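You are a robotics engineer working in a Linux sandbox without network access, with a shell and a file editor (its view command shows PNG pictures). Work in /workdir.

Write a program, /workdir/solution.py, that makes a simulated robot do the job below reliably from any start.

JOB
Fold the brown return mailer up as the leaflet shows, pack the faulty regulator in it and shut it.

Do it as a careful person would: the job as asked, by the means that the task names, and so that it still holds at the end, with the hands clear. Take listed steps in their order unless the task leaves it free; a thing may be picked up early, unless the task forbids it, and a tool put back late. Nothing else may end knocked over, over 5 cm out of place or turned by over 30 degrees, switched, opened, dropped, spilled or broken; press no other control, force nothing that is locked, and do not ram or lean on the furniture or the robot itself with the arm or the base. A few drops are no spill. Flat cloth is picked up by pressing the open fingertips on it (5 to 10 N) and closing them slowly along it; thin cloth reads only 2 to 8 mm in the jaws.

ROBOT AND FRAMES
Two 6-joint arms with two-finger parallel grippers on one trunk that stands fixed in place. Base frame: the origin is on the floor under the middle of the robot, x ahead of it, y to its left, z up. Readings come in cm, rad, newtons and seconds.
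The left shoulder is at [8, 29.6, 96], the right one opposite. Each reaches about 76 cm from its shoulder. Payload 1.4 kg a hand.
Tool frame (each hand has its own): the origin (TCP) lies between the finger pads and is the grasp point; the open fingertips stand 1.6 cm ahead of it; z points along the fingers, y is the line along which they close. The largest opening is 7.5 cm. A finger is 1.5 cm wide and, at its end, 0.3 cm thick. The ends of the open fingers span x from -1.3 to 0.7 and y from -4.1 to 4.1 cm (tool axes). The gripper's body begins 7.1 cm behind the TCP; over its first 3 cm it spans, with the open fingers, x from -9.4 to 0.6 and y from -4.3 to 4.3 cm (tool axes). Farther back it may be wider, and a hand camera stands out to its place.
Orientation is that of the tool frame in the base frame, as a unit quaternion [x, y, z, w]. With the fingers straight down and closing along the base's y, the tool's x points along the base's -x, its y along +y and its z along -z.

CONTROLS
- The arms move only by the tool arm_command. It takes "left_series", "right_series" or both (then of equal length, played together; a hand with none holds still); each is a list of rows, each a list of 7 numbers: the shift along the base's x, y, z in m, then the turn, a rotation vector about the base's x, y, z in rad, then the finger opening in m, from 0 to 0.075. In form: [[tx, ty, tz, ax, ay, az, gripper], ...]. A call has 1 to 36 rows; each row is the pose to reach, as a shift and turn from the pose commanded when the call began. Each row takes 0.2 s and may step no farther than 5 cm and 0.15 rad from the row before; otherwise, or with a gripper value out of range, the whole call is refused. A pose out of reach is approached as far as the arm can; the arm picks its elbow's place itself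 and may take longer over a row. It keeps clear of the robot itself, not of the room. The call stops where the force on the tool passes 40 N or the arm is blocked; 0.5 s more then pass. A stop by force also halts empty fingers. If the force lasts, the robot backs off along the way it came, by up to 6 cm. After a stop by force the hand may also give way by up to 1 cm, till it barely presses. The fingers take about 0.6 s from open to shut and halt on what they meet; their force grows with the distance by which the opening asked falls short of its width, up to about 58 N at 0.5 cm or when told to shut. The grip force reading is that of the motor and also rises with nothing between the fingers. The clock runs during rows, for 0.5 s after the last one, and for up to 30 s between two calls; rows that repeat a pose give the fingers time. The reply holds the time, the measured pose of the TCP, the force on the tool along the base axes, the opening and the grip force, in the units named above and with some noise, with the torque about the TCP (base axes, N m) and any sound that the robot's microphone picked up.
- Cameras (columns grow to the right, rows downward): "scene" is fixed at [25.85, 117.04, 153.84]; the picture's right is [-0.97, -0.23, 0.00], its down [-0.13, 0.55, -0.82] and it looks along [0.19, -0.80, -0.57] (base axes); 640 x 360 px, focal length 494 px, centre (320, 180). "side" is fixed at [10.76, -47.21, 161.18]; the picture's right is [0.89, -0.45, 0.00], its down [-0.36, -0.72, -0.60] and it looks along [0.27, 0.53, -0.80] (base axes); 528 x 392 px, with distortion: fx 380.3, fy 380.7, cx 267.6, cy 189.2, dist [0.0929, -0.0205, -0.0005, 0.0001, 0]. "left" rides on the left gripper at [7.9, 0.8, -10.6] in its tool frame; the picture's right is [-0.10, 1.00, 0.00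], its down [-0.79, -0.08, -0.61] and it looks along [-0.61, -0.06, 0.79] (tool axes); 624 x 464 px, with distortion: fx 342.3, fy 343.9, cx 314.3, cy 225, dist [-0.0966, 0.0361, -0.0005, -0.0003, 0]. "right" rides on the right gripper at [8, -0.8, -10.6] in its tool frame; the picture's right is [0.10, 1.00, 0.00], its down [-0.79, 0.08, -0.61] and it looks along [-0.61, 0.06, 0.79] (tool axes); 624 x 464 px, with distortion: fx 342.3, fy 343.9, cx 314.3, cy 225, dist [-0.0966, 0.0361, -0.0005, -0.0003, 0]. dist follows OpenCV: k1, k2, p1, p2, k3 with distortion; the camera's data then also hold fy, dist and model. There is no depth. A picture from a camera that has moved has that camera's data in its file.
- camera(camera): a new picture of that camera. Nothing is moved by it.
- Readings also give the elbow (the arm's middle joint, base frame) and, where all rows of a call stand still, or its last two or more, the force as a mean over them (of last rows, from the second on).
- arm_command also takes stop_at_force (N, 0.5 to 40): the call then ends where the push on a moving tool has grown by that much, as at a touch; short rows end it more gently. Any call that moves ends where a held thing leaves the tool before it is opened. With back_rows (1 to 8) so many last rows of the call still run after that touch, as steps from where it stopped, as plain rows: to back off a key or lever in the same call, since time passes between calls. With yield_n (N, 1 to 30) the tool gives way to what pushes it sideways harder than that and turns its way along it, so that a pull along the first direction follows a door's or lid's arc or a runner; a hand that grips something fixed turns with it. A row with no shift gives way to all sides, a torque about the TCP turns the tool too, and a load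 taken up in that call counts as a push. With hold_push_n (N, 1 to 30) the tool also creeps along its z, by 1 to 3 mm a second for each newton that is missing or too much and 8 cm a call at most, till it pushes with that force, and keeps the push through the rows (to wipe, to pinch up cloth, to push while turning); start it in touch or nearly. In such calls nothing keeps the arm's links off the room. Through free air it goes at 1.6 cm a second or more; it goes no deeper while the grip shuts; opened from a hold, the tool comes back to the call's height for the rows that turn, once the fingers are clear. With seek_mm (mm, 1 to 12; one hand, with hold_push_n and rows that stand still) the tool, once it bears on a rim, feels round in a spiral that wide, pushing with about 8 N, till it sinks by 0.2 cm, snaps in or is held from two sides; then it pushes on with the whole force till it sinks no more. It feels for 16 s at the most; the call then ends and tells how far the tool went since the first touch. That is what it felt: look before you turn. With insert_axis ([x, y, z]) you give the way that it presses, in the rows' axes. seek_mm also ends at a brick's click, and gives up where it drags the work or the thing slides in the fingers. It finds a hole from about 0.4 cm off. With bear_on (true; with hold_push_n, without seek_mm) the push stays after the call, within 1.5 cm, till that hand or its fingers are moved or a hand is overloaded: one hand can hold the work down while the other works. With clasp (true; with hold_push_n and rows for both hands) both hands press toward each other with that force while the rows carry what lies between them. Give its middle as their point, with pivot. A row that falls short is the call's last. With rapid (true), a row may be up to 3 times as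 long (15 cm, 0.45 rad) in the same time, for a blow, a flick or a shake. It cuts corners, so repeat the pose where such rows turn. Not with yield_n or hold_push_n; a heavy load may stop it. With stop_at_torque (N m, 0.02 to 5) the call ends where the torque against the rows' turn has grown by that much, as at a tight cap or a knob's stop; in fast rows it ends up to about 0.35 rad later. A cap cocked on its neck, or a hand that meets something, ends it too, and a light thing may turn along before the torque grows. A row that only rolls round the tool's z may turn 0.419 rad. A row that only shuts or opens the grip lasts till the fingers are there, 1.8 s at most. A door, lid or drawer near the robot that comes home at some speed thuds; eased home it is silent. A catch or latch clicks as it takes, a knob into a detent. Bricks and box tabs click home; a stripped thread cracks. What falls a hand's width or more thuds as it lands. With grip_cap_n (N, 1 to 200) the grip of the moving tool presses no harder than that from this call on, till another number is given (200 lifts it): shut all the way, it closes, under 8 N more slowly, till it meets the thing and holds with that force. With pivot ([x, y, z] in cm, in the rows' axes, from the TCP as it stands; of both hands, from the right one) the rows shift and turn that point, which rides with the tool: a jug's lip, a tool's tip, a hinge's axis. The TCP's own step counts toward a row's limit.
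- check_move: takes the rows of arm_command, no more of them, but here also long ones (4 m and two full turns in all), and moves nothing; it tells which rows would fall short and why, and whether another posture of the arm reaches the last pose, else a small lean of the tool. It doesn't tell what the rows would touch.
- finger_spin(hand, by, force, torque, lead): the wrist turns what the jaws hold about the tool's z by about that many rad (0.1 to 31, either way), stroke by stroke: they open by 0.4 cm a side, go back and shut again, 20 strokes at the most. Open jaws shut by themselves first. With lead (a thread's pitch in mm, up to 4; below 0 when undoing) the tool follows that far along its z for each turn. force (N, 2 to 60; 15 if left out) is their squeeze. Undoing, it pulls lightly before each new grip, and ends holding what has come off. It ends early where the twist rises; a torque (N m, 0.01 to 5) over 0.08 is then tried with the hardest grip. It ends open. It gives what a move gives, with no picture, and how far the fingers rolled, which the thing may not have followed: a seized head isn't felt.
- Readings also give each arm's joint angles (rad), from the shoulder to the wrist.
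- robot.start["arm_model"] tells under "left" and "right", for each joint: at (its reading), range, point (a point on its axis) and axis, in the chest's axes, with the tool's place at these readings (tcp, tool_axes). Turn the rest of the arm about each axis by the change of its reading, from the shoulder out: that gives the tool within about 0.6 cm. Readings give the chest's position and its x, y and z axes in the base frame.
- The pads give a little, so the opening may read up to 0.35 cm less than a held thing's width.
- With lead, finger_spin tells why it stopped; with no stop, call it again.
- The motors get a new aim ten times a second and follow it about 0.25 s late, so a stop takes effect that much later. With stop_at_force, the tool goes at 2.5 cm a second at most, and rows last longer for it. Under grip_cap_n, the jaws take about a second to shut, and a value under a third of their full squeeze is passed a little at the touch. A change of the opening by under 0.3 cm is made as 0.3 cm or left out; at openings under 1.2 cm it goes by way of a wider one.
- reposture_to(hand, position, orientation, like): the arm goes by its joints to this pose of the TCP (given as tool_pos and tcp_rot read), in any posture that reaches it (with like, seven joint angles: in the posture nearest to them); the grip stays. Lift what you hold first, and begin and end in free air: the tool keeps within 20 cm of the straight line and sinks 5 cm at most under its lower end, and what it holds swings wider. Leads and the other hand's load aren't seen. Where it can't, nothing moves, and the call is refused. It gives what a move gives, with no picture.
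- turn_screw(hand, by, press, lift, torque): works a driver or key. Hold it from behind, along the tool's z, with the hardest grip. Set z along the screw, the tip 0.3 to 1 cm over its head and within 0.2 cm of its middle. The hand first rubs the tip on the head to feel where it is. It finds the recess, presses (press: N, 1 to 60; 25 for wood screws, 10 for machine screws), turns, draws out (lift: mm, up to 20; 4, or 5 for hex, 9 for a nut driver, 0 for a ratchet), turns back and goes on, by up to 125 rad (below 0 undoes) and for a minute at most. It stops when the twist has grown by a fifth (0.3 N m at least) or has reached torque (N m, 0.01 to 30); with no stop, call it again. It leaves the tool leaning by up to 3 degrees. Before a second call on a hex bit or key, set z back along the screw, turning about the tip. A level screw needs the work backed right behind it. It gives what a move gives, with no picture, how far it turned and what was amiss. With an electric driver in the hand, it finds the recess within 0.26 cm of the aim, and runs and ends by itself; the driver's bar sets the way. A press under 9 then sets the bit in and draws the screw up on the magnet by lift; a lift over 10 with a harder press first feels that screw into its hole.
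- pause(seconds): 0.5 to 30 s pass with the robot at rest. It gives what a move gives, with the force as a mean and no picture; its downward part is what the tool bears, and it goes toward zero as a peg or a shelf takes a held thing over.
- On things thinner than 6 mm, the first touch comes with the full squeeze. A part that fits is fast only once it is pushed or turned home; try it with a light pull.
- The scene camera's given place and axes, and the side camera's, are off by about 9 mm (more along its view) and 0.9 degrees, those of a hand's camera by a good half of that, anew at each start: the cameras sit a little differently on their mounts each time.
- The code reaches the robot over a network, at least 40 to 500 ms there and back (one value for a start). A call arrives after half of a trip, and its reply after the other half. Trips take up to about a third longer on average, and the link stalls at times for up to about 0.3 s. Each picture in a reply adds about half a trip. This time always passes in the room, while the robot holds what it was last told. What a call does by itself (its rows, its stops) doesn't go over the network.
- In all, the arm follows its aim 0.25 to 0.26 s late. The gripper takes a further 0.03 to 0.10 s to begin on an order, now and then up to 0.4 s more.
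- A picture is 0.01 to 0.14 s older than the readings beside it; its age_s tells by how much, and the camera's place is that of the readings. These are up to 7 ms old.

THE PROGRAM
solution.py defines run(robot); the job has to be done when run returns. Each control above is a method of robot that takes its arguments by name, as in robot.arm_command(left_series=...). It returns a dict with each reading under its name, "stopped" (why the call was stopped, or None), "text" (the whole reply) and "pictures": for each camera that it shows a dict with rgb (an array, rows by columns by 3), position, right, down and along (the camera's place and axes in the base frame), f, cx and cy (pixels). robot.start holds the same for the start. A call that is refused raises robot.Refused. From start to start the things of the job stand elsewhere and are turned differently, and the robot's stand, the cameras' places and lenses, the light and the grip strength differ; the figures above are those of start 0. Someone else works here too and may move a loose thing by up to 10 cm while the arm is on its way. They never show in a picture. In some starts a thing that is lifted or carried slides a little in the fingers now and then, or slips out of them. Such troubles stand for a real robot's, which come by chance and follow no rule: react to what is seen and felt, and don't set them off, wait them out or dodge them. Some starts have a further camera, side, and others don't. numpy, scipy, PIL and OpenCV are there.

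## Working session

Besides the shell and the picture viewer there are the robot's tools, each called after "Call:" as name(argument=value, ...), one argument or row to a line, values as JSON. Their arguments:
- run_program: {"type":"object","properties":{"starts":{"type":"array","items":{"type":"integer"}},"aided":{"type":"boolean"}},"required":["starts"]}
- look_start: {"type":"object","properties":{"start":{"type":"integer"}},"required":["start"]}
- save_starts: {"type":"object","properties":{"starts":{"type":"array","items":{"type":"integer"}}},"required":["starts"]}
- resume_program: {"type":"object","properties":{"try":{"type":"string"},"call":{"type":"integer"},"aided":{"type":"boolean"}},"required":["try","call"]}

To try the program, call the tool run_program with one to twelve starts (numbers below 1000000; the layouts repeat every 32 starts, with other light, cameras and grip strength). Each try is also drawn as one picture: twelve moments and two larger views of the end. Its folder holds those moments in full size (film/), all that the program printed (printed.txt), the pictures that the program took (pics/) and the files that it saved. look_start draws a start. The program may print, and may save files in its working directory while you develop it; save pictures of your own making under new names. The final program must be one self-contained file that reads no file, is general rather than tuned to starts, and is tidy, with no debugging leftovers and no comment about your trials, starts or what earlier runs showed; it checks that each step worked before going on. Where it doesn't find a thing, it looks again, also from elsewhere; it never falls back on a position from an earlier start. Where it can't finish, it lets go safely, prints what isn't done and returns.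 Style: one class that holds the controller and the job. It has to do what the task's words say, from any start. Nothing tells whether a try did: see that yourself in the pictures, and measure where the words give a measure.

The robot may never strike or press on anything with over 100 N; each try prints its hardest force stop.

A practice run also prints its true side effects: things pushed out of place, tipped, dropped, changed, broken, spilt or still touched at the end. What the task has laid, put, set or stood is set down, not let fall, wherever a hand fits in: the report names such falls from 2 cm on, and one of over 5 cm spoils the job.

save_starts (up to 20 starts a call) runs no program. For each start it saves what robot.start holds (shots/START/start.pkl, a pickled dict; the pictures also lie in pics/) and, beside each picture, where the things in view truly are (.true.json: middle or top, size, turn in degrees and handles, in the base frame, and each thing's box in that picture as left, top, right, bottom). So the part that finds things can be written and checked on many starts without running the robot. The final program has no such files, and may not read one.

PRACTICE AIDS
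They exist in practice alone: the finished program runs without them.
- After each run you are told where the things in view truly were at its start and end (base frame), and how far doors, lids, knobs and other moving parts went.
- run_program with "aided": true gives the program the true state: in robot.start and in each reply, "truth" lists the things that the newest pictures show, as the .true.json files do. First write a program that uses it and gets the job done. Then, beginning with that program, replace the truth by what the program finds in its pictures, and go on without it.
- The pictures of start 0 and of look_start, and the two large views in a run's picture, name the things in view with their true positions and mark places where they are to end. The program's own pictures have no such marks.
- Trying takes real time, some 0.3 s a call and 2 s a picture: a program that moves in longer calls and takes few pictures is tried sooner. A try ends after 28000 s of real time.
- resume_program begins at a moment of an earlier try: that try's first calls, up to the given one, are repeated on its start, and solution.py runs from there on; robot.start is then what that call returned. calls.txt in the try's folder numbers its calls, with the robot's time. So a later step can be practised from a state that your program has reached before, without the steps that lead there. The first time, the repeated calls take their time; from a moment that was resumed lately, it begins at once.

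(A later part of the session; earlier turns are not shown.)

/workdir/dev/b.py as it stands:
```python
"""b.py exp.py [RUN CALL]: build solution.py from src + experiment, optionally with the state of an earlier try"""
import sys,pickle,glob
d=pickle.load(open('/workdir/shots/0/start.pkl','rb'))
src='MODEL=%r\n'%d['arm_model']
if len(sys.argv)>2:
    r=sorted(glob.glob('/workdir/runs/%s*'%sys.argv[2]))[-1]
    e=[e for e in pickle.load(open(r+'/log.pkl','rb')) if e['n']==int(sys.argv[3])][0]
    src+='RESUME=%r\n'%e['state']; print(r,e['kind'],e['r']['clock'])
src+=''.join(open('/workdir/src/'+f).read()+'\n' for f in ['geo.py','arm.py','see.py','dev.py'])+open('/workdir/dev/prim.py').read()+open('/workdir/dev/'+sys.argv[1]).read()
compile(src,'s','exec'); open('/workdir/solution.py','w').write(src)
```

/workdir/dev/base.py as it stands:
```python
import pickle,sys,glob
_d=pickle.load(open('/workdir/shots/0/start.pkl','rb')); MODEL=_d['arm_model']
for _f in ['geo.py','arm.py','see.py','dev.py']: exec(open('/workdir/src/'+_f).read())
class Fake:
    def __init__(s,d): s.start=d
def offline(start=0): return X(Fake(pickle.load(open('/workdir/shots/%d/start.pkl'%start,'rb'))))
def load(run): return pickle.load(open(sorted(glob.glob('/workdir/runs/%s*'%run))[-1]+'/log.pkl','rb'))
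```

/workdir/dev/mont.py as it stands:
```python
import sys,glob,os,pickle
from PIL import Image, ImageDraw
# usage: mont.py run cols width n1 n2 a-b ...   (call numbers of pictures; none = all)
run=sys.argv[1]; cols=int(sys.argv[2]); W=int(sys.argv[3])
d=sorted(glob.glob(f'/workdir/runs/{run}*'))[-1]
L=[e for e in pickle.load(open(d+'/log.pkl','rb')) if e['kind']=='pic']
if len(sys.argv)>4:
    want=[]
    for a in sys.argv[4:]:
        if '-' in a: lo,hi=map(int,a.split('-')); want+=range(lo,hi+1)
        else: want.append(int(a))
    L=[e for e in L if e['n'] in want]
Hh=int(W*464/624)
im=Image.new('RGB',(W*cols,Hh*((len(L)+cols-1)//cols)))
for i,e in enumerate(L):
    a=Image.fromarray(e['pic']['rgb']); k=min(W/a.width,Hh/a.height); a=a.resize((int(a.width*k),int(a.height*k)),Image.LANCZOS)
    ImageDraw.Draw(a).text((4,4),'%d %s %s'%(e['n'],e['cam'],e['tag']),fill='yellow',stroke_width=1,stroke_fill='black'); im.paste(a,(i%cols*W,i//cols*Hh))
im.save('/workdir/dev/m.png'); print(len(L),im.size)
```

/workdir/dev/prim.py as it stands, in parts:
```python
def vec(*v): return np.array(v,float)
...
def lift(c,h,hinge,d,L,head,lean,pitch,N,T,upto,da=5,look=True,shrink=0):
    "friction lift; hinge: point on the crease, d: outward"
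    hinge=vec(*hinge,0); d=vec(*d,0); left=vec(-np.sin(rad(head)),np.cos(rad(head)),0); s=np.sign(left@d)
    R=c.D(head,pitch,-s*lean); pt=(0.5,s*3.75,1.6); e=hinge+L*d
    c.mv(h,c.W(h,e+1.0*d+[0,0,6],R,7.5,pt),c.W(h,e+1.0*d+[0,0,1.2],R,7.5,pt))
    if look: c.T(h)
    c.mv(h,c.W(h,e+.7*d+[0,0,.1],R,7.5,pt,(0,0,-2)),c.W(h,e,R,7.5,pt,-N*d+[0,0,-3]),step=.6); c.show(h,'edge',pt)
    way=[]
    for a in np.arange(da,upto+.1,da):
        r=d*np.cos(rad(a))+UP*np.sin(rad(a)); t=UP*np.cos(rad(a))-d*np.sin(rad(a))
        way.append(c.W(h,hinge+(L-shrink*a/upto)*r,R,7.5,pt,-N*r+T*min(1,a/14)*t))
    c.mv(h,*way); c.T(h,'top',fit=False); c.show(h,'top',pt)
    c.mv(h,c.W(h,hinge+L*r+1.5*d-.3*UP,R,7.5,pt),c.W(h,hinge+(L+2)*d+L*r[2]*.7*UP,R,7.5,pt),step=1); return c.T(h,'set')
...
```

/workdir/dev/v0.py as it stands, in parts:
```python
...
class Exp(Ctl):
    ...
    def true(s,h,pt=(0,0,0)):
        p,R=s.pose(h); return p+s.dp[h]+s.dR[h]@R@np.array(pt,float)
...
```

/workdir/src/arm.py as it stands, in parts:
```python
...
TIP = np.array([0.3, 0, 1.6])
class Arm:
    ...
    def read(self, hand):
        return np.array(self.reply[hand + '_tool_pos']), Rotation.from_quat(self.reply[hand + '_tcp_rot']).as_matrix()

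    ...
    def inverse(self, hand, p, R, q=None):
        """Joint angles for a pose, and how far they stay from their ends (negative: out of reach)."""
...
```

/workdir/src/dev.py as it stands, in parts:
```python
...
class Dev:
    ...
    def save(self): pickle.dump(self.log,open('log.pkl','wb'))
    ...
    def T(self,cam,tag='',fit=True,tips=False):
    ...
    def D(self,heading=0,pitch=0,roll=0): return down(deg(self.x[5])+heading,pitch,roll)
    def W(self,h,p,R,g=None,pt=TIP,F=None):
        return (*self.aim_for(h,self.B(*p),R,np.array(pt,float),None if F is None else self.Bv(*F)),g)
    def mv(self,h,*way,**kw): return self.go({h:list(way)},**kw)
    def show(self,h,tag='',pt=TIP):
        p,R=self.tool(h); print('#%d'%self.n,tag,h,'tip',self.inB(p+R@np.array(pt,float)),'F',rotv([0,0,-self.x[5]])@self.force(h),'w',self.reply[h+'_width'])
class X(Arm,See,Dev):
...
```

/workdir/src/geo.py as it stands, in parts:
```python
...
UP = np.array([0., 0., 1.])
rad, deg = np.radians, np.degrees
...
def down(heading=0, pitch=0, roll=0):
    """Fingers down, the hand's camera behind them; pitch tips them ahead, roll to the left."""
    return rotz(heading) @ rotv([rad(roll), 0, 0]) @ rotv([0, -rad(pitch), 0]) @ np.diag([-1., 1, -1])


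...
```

View /workdir/dev/leaf.png

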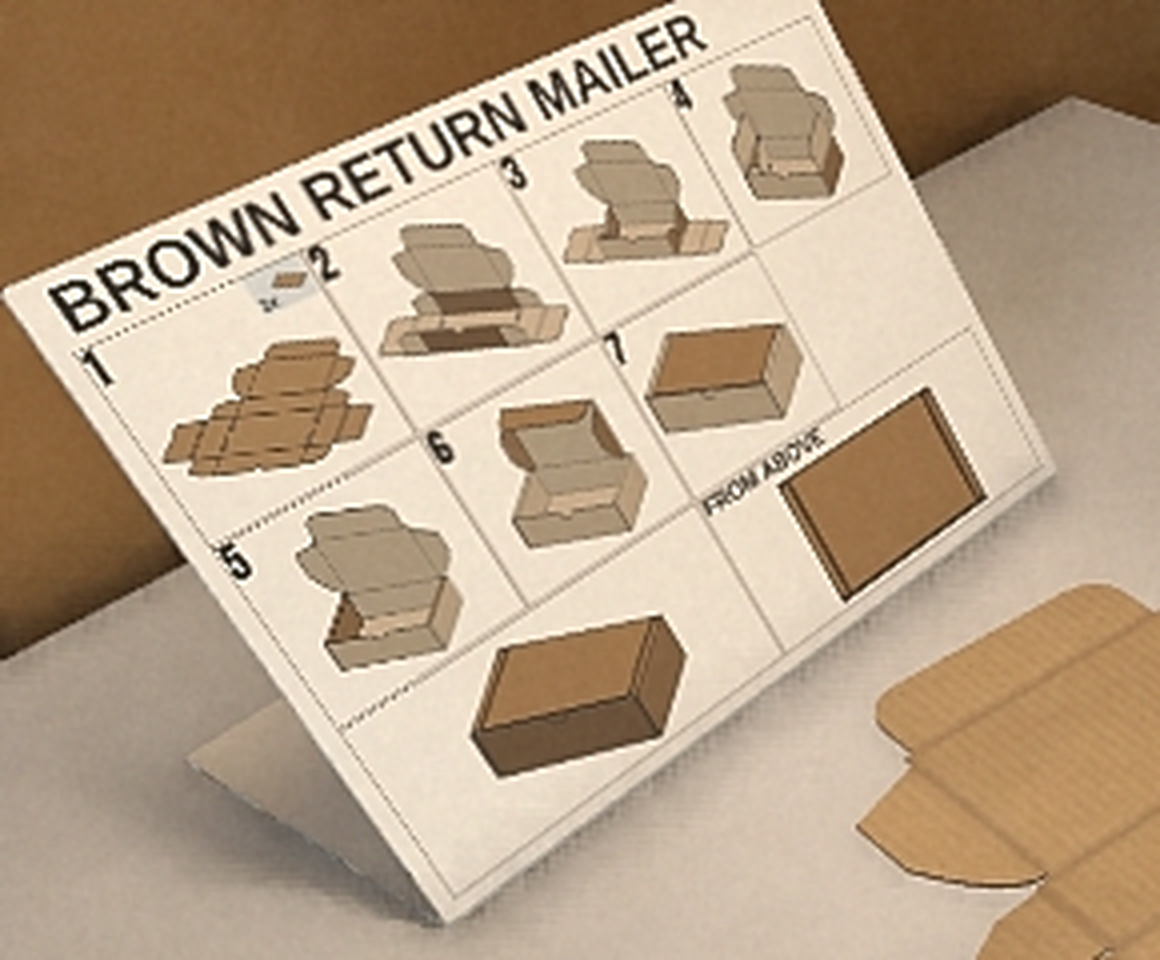

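View /workdir/start0/pics/000_scene.png

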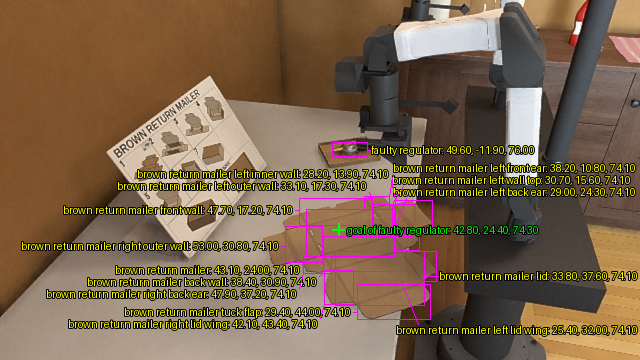

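```bash
cd /workdir; cat dev/lay2.py; python3 - <<'E'
import pickle
L=pickle.load(open('dev/lay.pkl','rb'))
print(type(L)); 
for k in (L if isinstance(L,dict) else range(len(L))):
    print(k,L[k]); break
E
python3 -c "
import json
d=json.load(open('/workdir/shots/0/pics/000_scene.true.json'))
for t in (d if isinstance(d,list) else d['things']): print(str(t)[:230])
" | head -30
```

```text
import sys,pickle,json,glob,numpy as np,cv2
exec(open('/workdir/dev/lib.py').read()); exec(open('/workdir/dev/v0.py').read())
S=2; ims=[]; LAY={}
for s in range(32):
    th={}
    for f in glob.glob(f'/workdir/shots/{s}/pics/*.true.json'):
        for t in json.load(open(f))['things']: th[t['name']]=t
    d=pickle.load(open(f'/workdir/shots/{s}/start.pkl','rb'))
    Y,X=np.meshgrid(np.arange(75,-55,-1/S),np.arange(100,5,-1/S)); P=np.stack([X,Y,X*0+74],-1)
    acc=[]
    for cam in ('scene','side','left','right'):
        p=d['pictures'][cam]; uv=proj(p,P).astype(np.float32); im=cv2.remap(p['rgb'],uv[...,0],uv[...,1],1).astype(np.float32)
        im[((P-p['position'])@p['along'])<5]=0
        acc.append(im/max(np.percentile(p['rgb'],90),1)*200*(1 if cam in('scene','side') else 0.6))
    A=np.array(acc); k=A.sum(-1).argmax(0); im=np.clip(np.take_along_axis(A,k[None,...,None],0)[0],0,255).astype(np.uint8)
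    for x in range(20,100,20): cv2.line(im,(0,(100-x)*S),(im.shape[1],(100-x)*S),(0,0,255) if x!=40 else (255,0,0))
    cv2.line(im,(75*S,0),(75*S,999),(0,0,255)); cv2.putText(im,str(s),(3,15),0,0.6,(255,255,0),2)
    ims.append(im)
    b=th['brown return mailer']; r=th.get('faulty regulator')
    LAY[s]=th
    print(s,b['centre'][:2],b['yaw'],'|',r and (r['centre'][:2],r['yaw']),[ (k,v['centre']) for k,v in th.items() if 'mailer' not in k and 'regul' not in k and 'centre' in v])
pickle.dump(LAY,open('/workdir/dev/lay.pkl','wb'))
ims+=[ims[0]*0]*4
cv2.imwrite('/workdir/dev/m.png',np.vstack([np.hstack(ims[i:i+6]) for i in range(0,36,6)])[...,::-1])
<class 'dict'>
0 {'brown return mailer': {'name': 'brown return mailer', 'centre': [43.1, 24.0, 74.1], 'size': [18.6, 11.3, 0.3], 'yaw': 34.0, 'tilt': 0, 'foot_top_z': [74.0, 74.3], 'box': [228, 100, 407, 268]}, 'faulty regulator': {'name': 'faulty regulator', 'centre': [49.6, -11.9, 76.0], 'size': [10.8, 5.2, 3.2], 'yaw': -152.0, 'tilt': 0, 'foot_top_z': [74.4, 77.6], 'box': [13, 236, 96, 300]}, 'brown return mailer inside': {'name': 'brown return mailer inside', 'top': [42.8, 24.4, 74.3], 'size': [14.2, 8.6], 'yaw': 34.0}, 'brown return mailer left back ear': {'name': 'brown return mailer left back ear', 'centre': [29.0, 24.3, 74.1], 'handles': [[27.6, 22.9, 74.1]], 'moves': 'turns', 'axis': [-0.56, 0.83, 0.0], 'pivot': [30.9, 25.9, 74.1], 'now': 0.0, 'shut_open': [90.0, 0.0], 'box': [276, 33, 348, 101]}, 'brown return mailer left outer wall': {'name': 'brown return mailer left outer wall', 'centre': [33.1, 17.3, 74.1], 'moves': 'turns', 'axis': [-0.56, 0.83, 0.0], 'pivot': [35.3, 18.8, 74.1], 'now': -0.0, 'shut_open': [90.0, 0.0], 'box': [189, 55, 305, 169]}, 'brown return mailer left lid wing': {'name': 'brown return mailer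 left lid wing', 'centre': [25.4, 32.0, 74.1], 'handles': [[23.3, 32.1, 74.1]], 'moves': 'turns', 'axis': [-0.56, 0.83, 0.0], 'pivot': [27.1, 32.9, 74.1], 'now': 0.0, 'shut_open': [90.0, 0.0], 'box': [351, -21, 450, 73]}, 'brown return mailer back wall': {'name': 'brown return mailer back wall', 'centre': [38.4, 30.9, 74.1], 'moves': 'turns', 'axis': [0.83, 0.56, 0.0], 'pivot': [39.9, 28.7, 74.1], 'now': -0.0, 'shut_open': [90.0, 0.0], 'box': [307, 65, 432, 220]}, 'brown return mailer left wall top': {'name': 'brown return mailer left wall top', 'centre': [30.7, 15.6, 74.1], 'moves': 'turns', 'axis': [-0.56, 0.83, 0.0], 'pivot': [31.0, 15.8, 74.1], 'now': 0.0, 'shut_open': [90.0, 0.0], 'box': [188, 53, 265, 131]}, 'brown return mailer left inner wall': {'name': 'brown return mailer left inner wall', 'centre': [28.2, 13.9, 74.1], 'handles': [[26.7, 12.9, 74.1]], 'moves': 'turns', 'axis': [-0.56, 0.83, 0.0], 'pivot': [30.4, 15.4, 74.1], 'now': 0.0, 'shut_open': [90.0, 0.0], 'box': [149, 8, 261, 128]}, 'brown return mailer lid': {'name': 'brown return mailer lid', 'centre': [33.8, 37.6, 74.1], 'moves': 'turns', 'axis': [0.83, 0.56, 0.0], 'pivot': [36.9, 33.1, 74.1], 'now': -0.0, 'shut_open': [90.0, 0.0], 'box': [353, -15, 530, 190]}, 'brown return mailer left front ear': {'name': 'brown return mailer left front ear', 'centre': [38.2, 10.8, 74.1], 'handles': [[36.3, 10.0, 74.1]], 'moves': 'turns', 'axis': [-0.56, 0.83, 0.0], 'pivot': [40.3, 12.0, 74.1], 'now': -0.0, 'shut_open': [90.0, 0.0], 'box': [173, 139, 228, 197]}, 'brown return mailer front wall': {'name': 'brown return mailer front wall', 'centre': [47.7, 17.2, 74.1], 'moves': 'turns', 'axis': [-0.83, -0.56, 0.0], 'pivot': [46.2, 19.4, 74.1], 'now': 0.0, 'shut_open': [90.0, 0.0], 'box': [200, 171, 332, 286]}, 'brown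 return mailer tuck flap': {'name': 'brown return mailer tuck flap', 'centre': [29.4, 44.0, 74.1], 'handles': [[28.6, 45.3, 74.1]], 'moves': 'turns', 'axis': [0.83, 0.56, 0.0], 'pivot': [30.7, 42.1, 74.1], 'now': -0.0, 'shut_open': [90.0, 0.0], 'box': [457, -19, 565, 129]}, 'brown return mailer right back ear': {'name': 'brown return mailer right back ear', 'centre': [47.9, 37.2, 74.1], 'handles': [[49.8, 38.0, 74.1]], 'moves': 'turns', 'axis': [0.56, -0.83, 0.0], 'pivot': [45.8, 36.0, 74.1], 'now': 0.0, 'shut_open': [90.0, 0.0], 'box': [407, 212, 421, 235]}, 'brown return mailer right lid wing': {'name': 'brown return mailer right lid wing', 'centre': [42.1, 43.4, 74.1], 'handles': [[42.8, 45.4, 74.1]], 'moves': 'turns', 'axis': [0.56, -0.83, 0.0], 'pivot': [40.7, 42.1, 74.1], 'now': 0.0, 'shut_open': [90.0, 0.0], 'box': [442, 134, 526, 196]}, 'brown return mailer right outer wall': {'name': 'brown return mailer right outer wall', 'centre': [53.0, 30.8, 74.1], 'moves': 'turns', 'axis': [0.56, -0.83, 0.0], 'pivot': [50.8, 29.3, 74.1], 'now': -0.0, 'shut_open': [90.0, 0.0], 'box': [334, 221, 423, 292]}}
{'name': 'brown return mailer', 'centre': [43.1, 24.0, 74.1], 'size': [18.6, 11.3, 0.3], 'yaw': 34.0, 'tilt': 0, 'foot_top_z': [74.0, 74.3], 'box': [306, 209, 394, 256]}
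{'name': 'faulty regulator', 'centre': [49.6, -11.9, 76.0], 'size': [10.8, 5.2, 3.2], 'yaw': -152.0, 'tilt': 0, 'foot_top_z': [74.4, 77.6], 'box': [332, 142, 367, 156]}
{'name': 'brown return mailer inside', 'top': [42.8, 24.4, 74.3], 'size': [14.2, 8.6], 'yaw': 34.0}
{'name': 'brown return mailer left back ear', 'centre': [29.0, 24.3, 74.1], 'handles': [[27.6, 22.9, 74.1]], 'moves': 'turns', 'axis': [-0.56, 0.83, 0.0], 'pivot': [30.9, 25.9, 74.1], 'now': 0.0, 'shut_open': [90.0, 0.0], 'box': [
{'name': 'brown return mailer left outer wall', 'centre': [33.1, 17.3, 74.1], 'moves': 'turns', 'axis': [-0.56, 0.83, 0.0], 'pivot': [35.3, 18.8, 74.1], 'now': -0.0, 'shut_open': [90.0, 0.0], 'box': [373, 204, 413, 236]}
{'name': 'brown return mailer left lid wing', 'centre': [25.4, 32.0, 74.1], 'handles': [[23.3, 32.1, 74.1]], 'moves': 'turns', 'axis': [-0.56, 0.83, 0.0], 'pivot': [27.1, 32.9, 74.1], 'now': 0.0, 'shut_open': [90.0, 0.0], 'box': [
{'name': 'brown return mailer back wall', 'centre': [38.4, 30.9, 74.1], 'moves': 'turns', 'axis': [0.83, 0.56, 0.0], 'pivot': [39.9, 28.7, 74.1], 'now': -0.0, 'shut_open': [90.0, 0.0], 'box': [323, 236, 403, 271]}
{'name': 'brown return mailer left wall top', 'centre': [30.7, 15.6, 74.1], 'moves': 'turns', 'axis': [-0.56, 0.83, 0.0], 'pivot': [31.0, 15.8, 74.1], 'now': 0.0, 'shut_open': [90.0, 0.0], 'box': [392, 204, 415, 230]}
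{'name': 'brown return mailer left inner wall', 'centre': [28.2, 13.9, 74.1], 'handles': [[26.7, 12.9, 74.1]], 'moves': 'turns', 'axis': [-0.56, 0.83, 0.0], 'pivot': [30.4, 15.4, 74.1], 'now': 0.0, 'shut_open': [90.0, 0.0], 'box':
{'name': 'brown return mailer lid', 'centre': [33.8, 37.6, 74.1], 'moves': 'turns', 'axis': [0.83, 0.56, 0.0], 'pivot': [36.9, 33.1, 74.1], 'now': -0.0, 'shut_open': [90.0, 0.0], 'box': [335, 251, 424, 305]}
{'name': 'brown return mailer left front ear', 'centre': [38.2, 10.8, 74.1], 'handles': [[36.3, 10.0, 74.1]], 'moves': 'turns', 'axis': [-0.56, 0.83, 0.0], 'pivot': [40.3, 12.0, 74.1], 'now': -0.0, 'shut_open': [90.0, 0.0], 'box':
{'name': 'brown return mailer front wall', 'centre': [47.7, 17.2, 74.1], 'moves': 'turns', 'axis': [-0.83, -0.56, 0.0], 'pivot': [46.2, 19.4, 74.1], 'now': 0.0, 'shut_open': [90.0, 0.0], 'box': [299, 198, 372, 225]}
{'name': 'brown return mailer tuck flap', 'centre': [29.4, 44.0, 74.1], 'handles': [[28.6, 45.3, 74.1]], 'moves': 'turns', 'axis': [0.83, 0.56, 0.0], 'pivot': [30.7, 42.1, 74.1], 'now': -0.0, 'shut_open': [90.0, 0.0], 'box': [357,
{'name': 'brown return mailer right back ear', 'centre': [47.9, 37.2, 74.1], 'handles': [[49.8, 38.0, 74.1]], 'moves': 'turns', 'axis': [0.56, -0.83, 0.0], 'pivot': [45.8, 36.0, 74.1], 'now': 0.0, 'shut_open': [90.0, 0.0], 'box': 
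{'name': 'brown return mailer right lid wing', 'centre': [42.1, 43.4, 74.1], 'handles': [[42.8, 45.4, 74.1]], 'moves': 'turns', 'axis': [0.56, -0.83, 0.0], 'pivot': [40.7, 42.1, 74.1], 'now': 0.0, 'shut_open': [90.0, 0.0], 'box': 
{'name': 'brown return mailer right outer wall', 'centre': [53.0, 30.8, 74.1], 'moves': 'turns', 'axis': [0.56, -0.83, 0.0], 'pivot': [50.8, 29.3, 74.1], 'now': -0.0, 'shut_open': [90.0, 0.0], 'box': [285, 226, 322, 262]}
```

```bash
cd /workdir; python3 - <<'E'
import pickle
L=pickle.load(open('dev/lay.pkl','rb'))
for k in range(32):
    b=L[k]['brown return mailer']; r=L[k].get('faulty regulator')
    print(k,b['centre'][:2],int(b['yaw']),'|',r['centre'][:2],int(r['yaw']), end='   ' if k%2==0 else '\n')
E
python3 dev/lay2.py >/dev/null
```

```text
0 [43.1, 24.0] 34 | [49.6, -11.9] -152   1 [46.9, 2.6] -99 | [52.4, -25.3] 57
2 [40.7, 15.7] -67 | [46.0, -15.9] 87   3 [47.6, 12.7] -100 | [58.3, -19.7] 89
4 [41.2, 6.1] 28 | [38.2, -22.0] -94   5 [49.9, 13.5] 62 | [49.7, -15.7] 0
6 [41.0, 11.3] -53 | [44.3, -23.3] 34   7 [46.5, 20.9] -17 | [52.2, -13.7] 155
8 [53.7, 15.4] 26 | [60.4, -29.6] -99   9 [48.3, 3.3] -52 | [40.3, -33.1] -159
10 [33.7, 23.0] -105 | [50.1, -14.2] 149   11 [45.9, 22.5] -142 | [48.7, -15.6] 88
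12 [49.6, 24.8] -58 | [53.1, -13.1] 22   13 [38.5, 23.9] -32 | [43.9, -10.5] 131
14 [37.8, 19.0] -108 | [43.5, -23.0] 97   15 [49.6, 32.7] 50 | [50.5, -6.0] 151
16 [53.6, 27.3] 164 | [50.9, -16.2] 31   17 [40.9, 6.8] -77 | [54.7, -33.8] 29
18 [42.5, 12.3] -110 | [53.0, -15.9] 98   19 [49.5, 19.9] -32 | [53.4, -25.6] -50
20 [46.5, 22.1] -34 | [60.0, -11.6] 126   21 [44.0, 16.5] -2 | [47.3, -27.8] 5
22 [39.6, 12.2] -113 | [41.7, -22.3] 58   23 [49.2, 24.4] -77 | [58.2, -8.5] -45
24 [42.0, 11.0] 20 | [52.4, -23.4] -29   25 [48.5, 21.3] -103 | [56.1, -15.0] 99
26 [46.7, 18.0] -68 | [52.5, -20.9] 174   27 [46.3, 26.2] -112 | [52.9, -12.2] -161
28 [39.4, 5.6] -80 | [51.8, -25.6] 40   29 [39.6, 9.9] -59 | [42.8, -28.1] -89
30 [49.3, 27.9] -58 | [56.7, -11.7] -88   31 [46.9, 12.7] -75 | [40.1, -25.2] 173
```

View /workdir/dev/m.png

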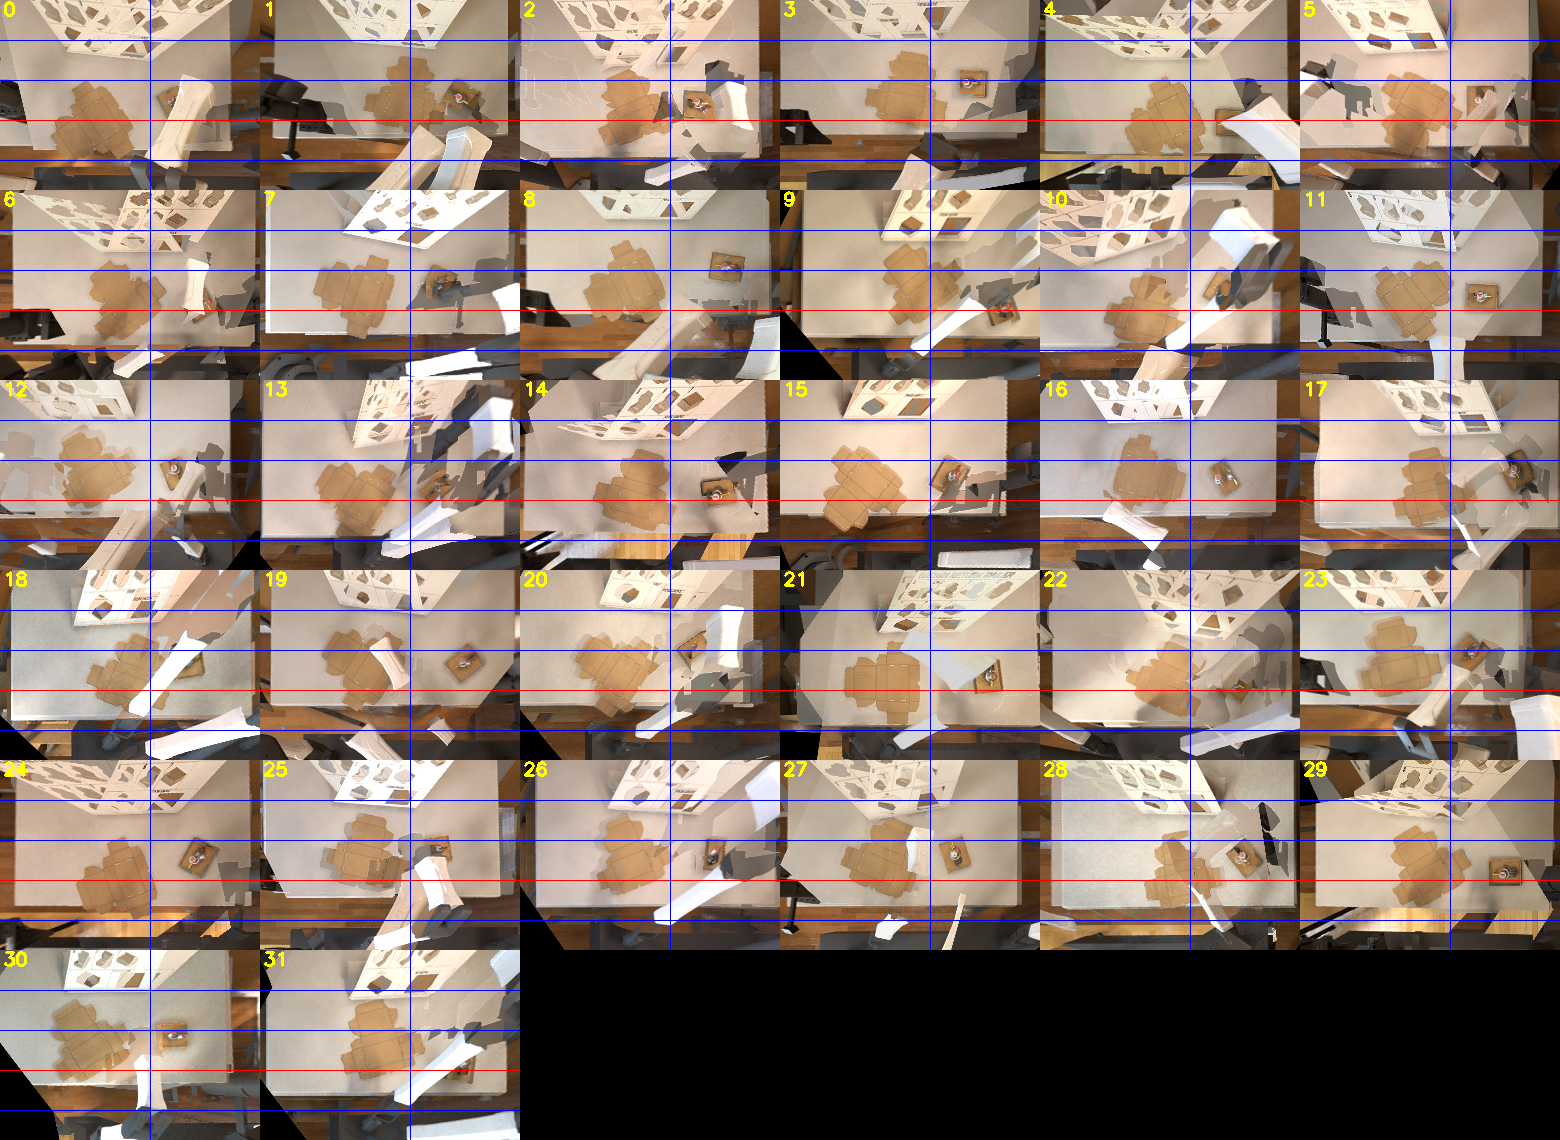

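```bash
cd /workdir
cat >> dev/prim.py <<'E'
def peel(c,h,hinge,d,L,head,pitch,cap,F,X,upto,inset=1.0,look=True):
    hinge=vec(*hinge,0); d=vec(*d,0); left=vec(-np.sin(rad(head)),np.cos(rad(head)),0); s=np.sign(left@d)
    g=L+inset; at=hinge-inset*d+[0,0,.27]; ori=lambda a:c.D(head,pitch,s*a); pt=lambda g:(0.5,-s*(g/2+.1),1.6)
    g0=min(7.5,g+.9)
    c.mv(h,c.W(h,at+[0,0,7],ori(-3),g0,pt(g0)),c.W(h,at+[0,0,1.5],ori(-3),g0,pt(g0)),grip_cap_n=cap)
    if look: c.T(h)
    c.mv(h,c.W(h,at,ori(-3.5),g0,pt(g0),(0,0,-5)),c.W(h,at,ori(-3.5),g0,pt(g0),(0,0,-5)),c.W(h,at,ori(-3.5),g0,pt(g),(0,0,-F)),step=.5); c.show(h,'down',pt(g0))
    c.mv(h,*[c.W(h,at,ori(-3.5),L-.4,pt(g),(0,0,-F))]*6); c.show(h,'squeeze',pt(g)); print('grip',c.reply[h+'_grip_force'])
    way=[c.W(h,at,ori(a),L-.4,pt(g),-X*d+[0,0,-F]) for a in np.arange(0,upto+.1,3)]
    c.mv(h,*way[:6]); c.T(h,'mid',fit=False); c.show(h,'mid',pt(g))
    c.mv(h,*way[6:]); c.T(h,'top',fit=False); c.show(h,'top',pt(g))
    c.mv(h,c.W(h,at,ori(upto),7.5,pt(7.5),(0,0,-5)),c.W(h,at+[0,0,1],ori(upto),7.5,pt(7.5)),c.W(h,at+[0,0,7],ori(upto/2),7.5,pt(7.5)),step=1.5,grip_cap_n=200); return c.T(h,'set')
E
cat > dev/f8.py <<'E'
def run(robot):
    c=X(robot)
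    try:
        peel(c,'left',(-15.305,0),(-1,0),5.2,90,10,9,22,0,45)
        peel(c,'left',(-9,-7.8),(-1,0),5.1,90,10,7,18,0,45)
    finally: c.save()
E
python3 dev/b.py f8.py 013 15
```

```text
/workdir/runs/013_start3 move 26.1
```

Call:
resume_program(
  try="013_start3",
  call=15,
  aided=true,
)

```text
start 3: the program ran to its end; ended at 72 s after 20 calls; force stops 0; side effects: none; picture: runs/019_start3/film.png
truly, at the start (base frame, cm): brown return mailer middle [47.6, 12.7, 74.1], turned -100.0 degrees; faulty regulator middle [58.3, -19.7, 76.0], turned 89.0 degrees; brown return mailer inside top [48.0, 12.6, 74.3], turned -100.0 degrees; brown return mailer front wall middle [39.5, 14.1, 74.1], turned to 0.0 degrees (shut 90.0, open 0.0); brown return mailer right front ear middle [37.6, 2.8, 74.1], turned to -0.0 degrees (shut 90.0, open 0.0); brown return mailer left front ear middle [41.6, 25.4, 74.1], turned to -0.0 degrees (shut 90.0, open 0.0); brown return mailer right outer wall middle [45.6, 0.8, 74.1], turned to -0.0 degrees (shut 90.0, open 0.0); brown return mailer left outer wall middle [49.7, 24.5, 74.1], turned to -0.0 degrees (shut 90.0, open 0.0); brown return mailer right wall top middle [45.1, -2.1, 74.1], turned to 0.0 degrees (shut 90.0, open 0.0); brown return mailer left wall top middle [50.2, 27.4, 74.1], turned to 0.0 degrees (shut 90.0, open 0.0); brown return mailer right inner wall middle [44.6, -5.0, 74.1], turned to 0.0 degrees (shut 90.0, open 0.0); brown return mailer left inner wall middle [50.7, 30.3, 74.1], turned to 0.0 degrees (shut 90.0, open 0.0); brown return mailer back wall middle [55.8, 11.2, 74.1], turned to -0.0 degrees (shut 90.0, open 0.0); brown return mailer right back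 ear middle [53.7, 0.0, 74.1], turned to 0.0 degrees (shut 90.0, open 0.0); brown return mailer left back ear middle [57.7, 22.6, 74.1], turned to 0.0 degrees (shut 90.0, open 0.0); brown return mailer lid middle [63.9, 9.8, 74.1], turned to -0.0 degrees (shut 90.0, open 0.0)
truly, at the end (base frame, cm): brown return mailer middle [47.6, 12.8, 74.2], turned -100.0 degrees; faulty regulator middle [58.3, -19.7, 76.0], turned 89.0 degrees; brown return mailer inside top [48.0, 12.8, 74.3], turned -100.0 degrees; brown return mailer left front ear middle [41.7, 25.6, 74.5], turned to 7.0 degrees (shut 90.0, open 0.0); brown return mailer left outer wall middle [49.8, 24.6, 74.2], turned to 0.1 degrees (shut 90.0, open 0.0); brown return mailer left wall top middle [50.3, 27.6, 74.2], turned to -0.4 degrees (shut 90.0, open 0.0); brown return mailer left inner wall middle [50.9, 30.3, 74.9], turned to 17.7 degrees (shut 90.0, open 0.0); brown return mailer front wall middle [39.5, 14.3, 74.2], turned to 0.0 degrees (shut 90.0, open 0.0); brown return mailer left back ear middle [57.7, 22.6, 74.2], turned to 0.0 degrees (shut 90.0, open 0.0); brown return mailer back wall middle [55.8, 11.3, 74.2], turned to -0.0 degrees (shut 90.0, open 0.0); brown return mailer right front ear middle [37.5, 3.0, 74.2], turned to 0.0 degrees (shut 90.0, open 0.0); brown return mailer right inner wall middle [44.4, -4.8, 74.2], turned to -0.0 degrees (shut 90.0, open 0.0); brown return mailer left lid wing middle [65.8, 19.8, 74.2], turned to 0.0 degrees (shut 90.0, open 0.0); brown return mailer right outer wall middle [45.5, 1.0, 74.2], turned to -0.0 degrees (shut 90.0, open 0.0); brown return mailer right wall top middle [44.9, -1.9, 74.2], turned to 0.0 degrees (shut 90.0, open 0.0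); brown return mailer lid middle [63.8, 9.8, 74.2], turned to 0.0 degrees (shut 90.0, open 0.0)
truly, parts that move: brown return mailer front wall turns from 90 (shut) to 0 (open) degrees: 0 at the start, 0 to 0 on the way, 0 at the end; brown return mailer right front ear turns from 90 (shut) to 0 (open) degrees: -0 at the start, -0 to -0 on the way, 0 at the end; brown return mailer left front ear turns from 90 (shut) to 0 (open) degrees: -0 at the start, -0 to 19.7 on the way, 7 at the end; brown return mailer right outer wall turns from 90 (shut) to 0 (open) degrees: -0 at the start, -0 to 0.1 on the way, -0 at the end; brown return mailer left outer wall turns from 90 (shut) to 0 (open) degrees: -0 at the start, -0.2 to 0.1 on the way, 0.1 at the end; brown return mailer right wall top turns from 90 (shut) to 0 (open) degrees: 0 at the start, 0 to 0 on the way, 0 at the end; brown return mailer left wall top turns from 90 (shut) to 0 (open) degrees: 0 at the start, -0.4 to 9.6 on the way, -0.4 at the end; brown return mailer right inner wall turns from 90 (shut) to 0 (open) degrees: 0 at the start, 0 to 0 on the way, -0 at the end
#17  left [ 47.6   12.7   74.1  -99.74   0.  ] {} n 95 moved [ 0.41 -0.36  0.14]
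#18 down left tip [-14.32  -0.2   -0.2 ] F [ 1.86  4.06 17.  ] w 7.16
#19 squeeze left tip [-14.84  -0.16  -0.2 ] F [-2.38  2.75 16.5 ] w 5.65
grip 11.9
#21 mid left [ 47.7   13.1   74.1  -99.84   0.  ] {'innerL': 10.1, 'topL': 9.6} 
#21 mid left tip [-14.12  -0.24  -0.22] F [ 0.02  3.96 17.4 ] w 5.62
#23 top left [ 47.6   12.8   74.2  -99.84   0.  ] {'innerL': 43.8, 'topL': 4.5} 
#23 top left tip [-14.15  -0.29  -0.54] F [-3.16 -4.   11.8 ] w 4.68
#25 set left [ 47.6   12.6   74.2  -99.74   0.  ] {'innerL': 17.7} n 75 moved [ 0.05  0.02 -0.07]
#27  left [ 47.6   12.6   74.2  -99.74   0.  ] {'innerL': 17.7} n 140 moved [ 0.06 -0.17  0.02]
#28 down left tip [-8.06 -8.08 -0.06] F [ 0.71 -0.59 17.  ] w 7.06
#29 squeeze left tip [-8.46 -8.08 -0.08] F [ 0.52  1.11 18.7 ] w 5.9
grip 5.3
#31 mid left [  47.6   12.9   74.2 -100.5    0. ] {'frontearL': 19.7, 'innerL': 17.7} 
#31 mid left tip [-7.69 -8.06 -0.02] F [-1.43 -3.82 15.  ] w 5.58
#33 top left [  47.6    12.8    74.2  -100.41    0.  ] {'frontearL': 7.0, 'innerL': 17.7} 
#33 top left tip [-7.41 -8.22 -0.36] F [-2.35 -3.79  9.5 ] w 4.86
#35 set left [  47.6    12.8    74.2  -100.41    0.  ] {'frontearL': 7.0, 'innerL': 17.7} n 208 moved [-0.05  0.08  0.02]
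```

```bash
cd /workdir; python3 dev/mont.py 019 4 400
```

```text
8 (1600, 594)
```

View /workdir/dev/m.png

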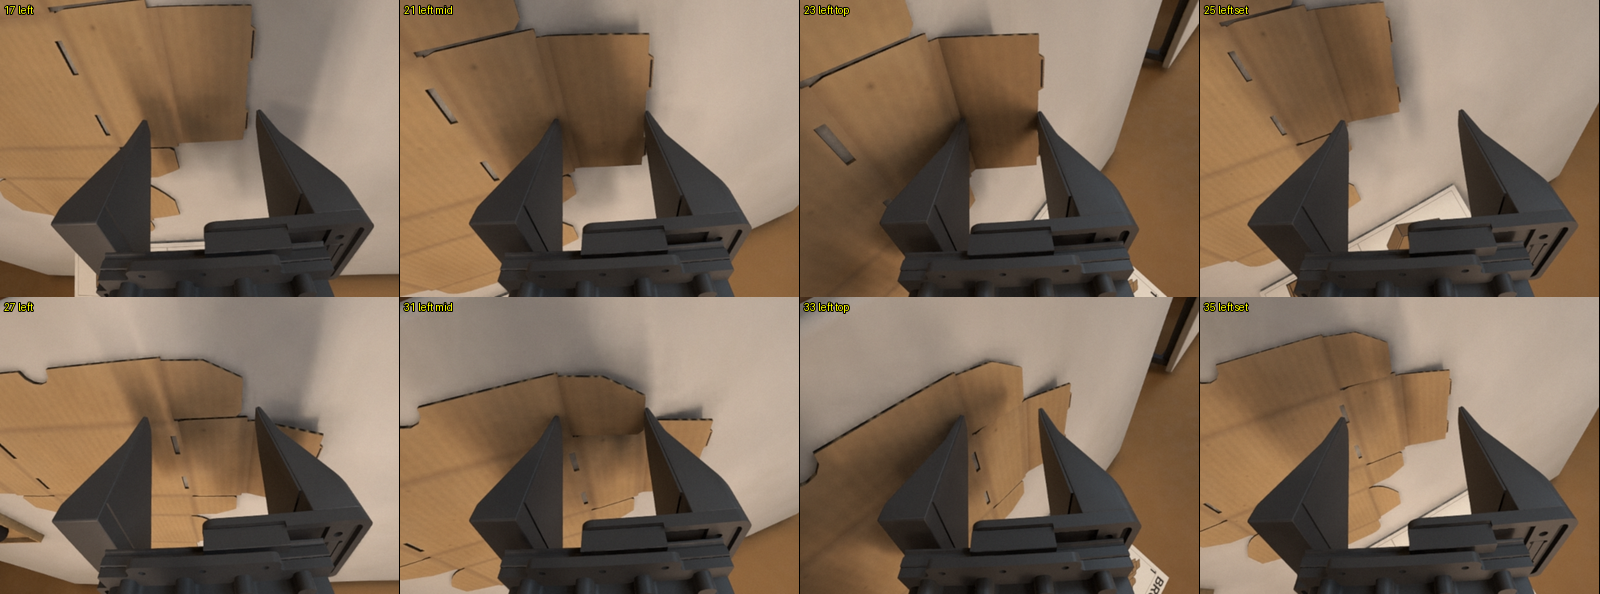

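```bash
cd /workdir; cat > dev/reach2.py <<'E'
exec(open('/workdir/dev/base.py').read())
c=offline()
def m(h,p,R):
    return c.inverse(h,np.array(p)-R@TIP,R)[1]
print('max roll toward(-)/away; rows dist, cols heading rel radial; pitch')
for pitch in (10,20,30):
  print('pitch',pitch)
  for dist in (32,38,44,50,56):
    s=''
    for hd in (0,15,30,45,60,90):
        ok=[r for r in range(-70,71,5) if m('left',(6+dist,29.6,76),down(hd,pitch,r))>0.03]
        s+='  %3d:[%3s,%3s]'%(hd,min(ok) if ok else '',max(ok) if ok else '')
    print(dist,s)
E
python3 dev/reach2.py
```

```text
max roll toward(-)/away; rows dist, cols heading rel radial; pitch
pitch 10
32     0:[-70, 70]   15:[-70, 65]   30:[-70, 55]   45:[-70, 45]   60:[-60, 40]   90:[-50, 35]
38     0:[-70, 70]   15:[-70, 55]   30:[-70, 45]   45:[-70, 35]   60:[-65, 30]   90:[-55, 25]
44     0:[-70, 65]   15:[-70, 45]   30:[-70, 30]   45:[-70, 25]   60:[-70, 20]   90:[-65, 15]
50     0:[-50, 45]   15:[-70, 20]   30:[-70, 10]   45:[-70,  5]   60:[-70,  5]   90:[-70,  5]
56     0:[   ,   ]   15:[-70,-35]   30:[-70,-15]   45:[-70,-10]   60:[-70,-10]   90:[-70,-10]
pitch 20
32     0:[-70, 70]   15:[-70, 70]   30:[-70, 60]   45:[-65, 50]   60:[-50, 45]   90:[-50, 35]
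38     0:[-70, 70]   15:[-70, 65]   30:[-70, 55]   45:[-70, 40]   60:[-60, 35]   90:[-55, 25]
44     0:[-70, 70]   15:[-70, 60]   30:[-70, 40]   45:[-70, 30]   60:[-65, 25]   90:[-65, 15]
50     0:[-70, 70]   15:[-70, 45]   30:[-70, 25]   45:[-70, 15]   60:[-70, 10]   90:[-70,  5]
56     0:[-45, 40]   15:[-70, 10]   30:[-70,  5]   45:[-70,  0]   60:[-70, -5]   90:[-70,-10]
pitch 30
32     0:[-70, 70]   15:[-70, 70]   30:[-65, 65]   45:[-50, 55]   60:[-45, 45]   90:[-55, 35]
38     0:[-70, 70]   15:[-70, 70]   30:[-70, 60]   45:[-60, 50]   60:[-55, 35]   90:[-60, 25]
44     0:[-70, 70]   15:[-70, 70]   30:[-70, 55]   45:[-65, 40]   60:[-60, 30]   90:[-65, 15]
50     0:[-70, 70]   15:[-70, 65]   30:[-70, 40]   45:[-70, 25]   60:[-70, 15]   90:[-70,  5]
56     0:[-70, 70]   15:[-70, 40]   30:[-70, 20]   45:[-70, 10]   60:[-70,  0]   90:[-70,-10]
```

```bash
cd /workdir; python3 - <<'E'
s=open('dev/prim.py').read()
s=s.replace("c.mv(h,*way[:6]); c.T(h,'mid',fit=False); c.show(h,'mid',pt(g))\n    c.mv(h,*way[6:]);","c.mv(h,*way);").replace("np.arange(0,upto+.1,3)","np.r_[0,2,4,np.arange(8,upto+.1,(upto-8)/7)]")
s+='''
def pinch_turn(c,h,hinge,d,L,head,pitch,a0,a1,M,r=3.2):
    hinge=vec(*hinge,.135); d=vec(*d,0); left=vec(-np.sin(rad(head)),np.cos(rad(head)),0); s=np.sign(left@d)
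    e=lambda a:d*np.cos(rad(a))+UP*np.sin(rad(a)); t=lambda a:e(a+90); ori=lambda a:c.D(head,pitch,-s*(90-a))
    b=max(a0,42); out=lambda g:(0.5,s*g/2,1.6); edge=hinge+L*e(a0)-.5*t(b)
    deep=min(L-r,(edge[2]-.35)/np.sin(rad(b)))
    c.mv(h,c.W(h,edge+5*e(b)+[0,0,2],ori(b),4,out(4)),c.W(h,edge+1.5*e(b),ori(b),4,out(4))); c.T(h)
    c.mv(h,c.W(h,edge+.5*e(b),ori(b),4,out(4)),c.W(h,edge-deep*e(b),ori(b),4,out(4)),step=1); c.T(h,'in',fit=False)
    r=L-deep; P=lambda a,k=1:c.W(h,hinge+r*e(a),ori(a),0,(0.5,0,1.6),(0,0,-3*k))
    c.mv(h,P(b,0),P(b,0),step=.4); c.T(h,'shut',fit=False)
    for lo,hi in ((b,95),(95,a1)):
        c.mv(h,*[P(a) for a in np.linspace(lo,hi,9)]); c.T(h,'turn',fit=False); c.show(h); print(c.reply[h+'_moment'])
    c.mv(h,*[P(a,0) for a in np.linspace(a1,88,9)]); c.T(h,'back',fit=False)
    p,R,_=P(88,0); c.mv(h,(p,R,5),(p,R,5),(p,R,5),(p+[0,0,7],R,5)); return c.T(h,'set')
'''
open('dev/prim.py','w').write(s)
E
cat > dev/f9.py <<'E'
def run(robot):
    c=X(robot)
    try:
        for cap,F,Xf in ((12,26,4),(15,28,6)):
            an=peel(c,'left',(-3.5,-5.645),(0,-1),5.3,0,12,cap,F,Xf,48)
            if an['front']>10: break
        else: return
        pinch_turn(c,'left',(-3.5,-5.645),(0,-1),5.3,0,20,an['front'],148,.3)
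    finally: c.save()
E
python3 dev/b.py f9.py 012 17
```

```text
/workdir/runs/012_start21 move 23.6
```

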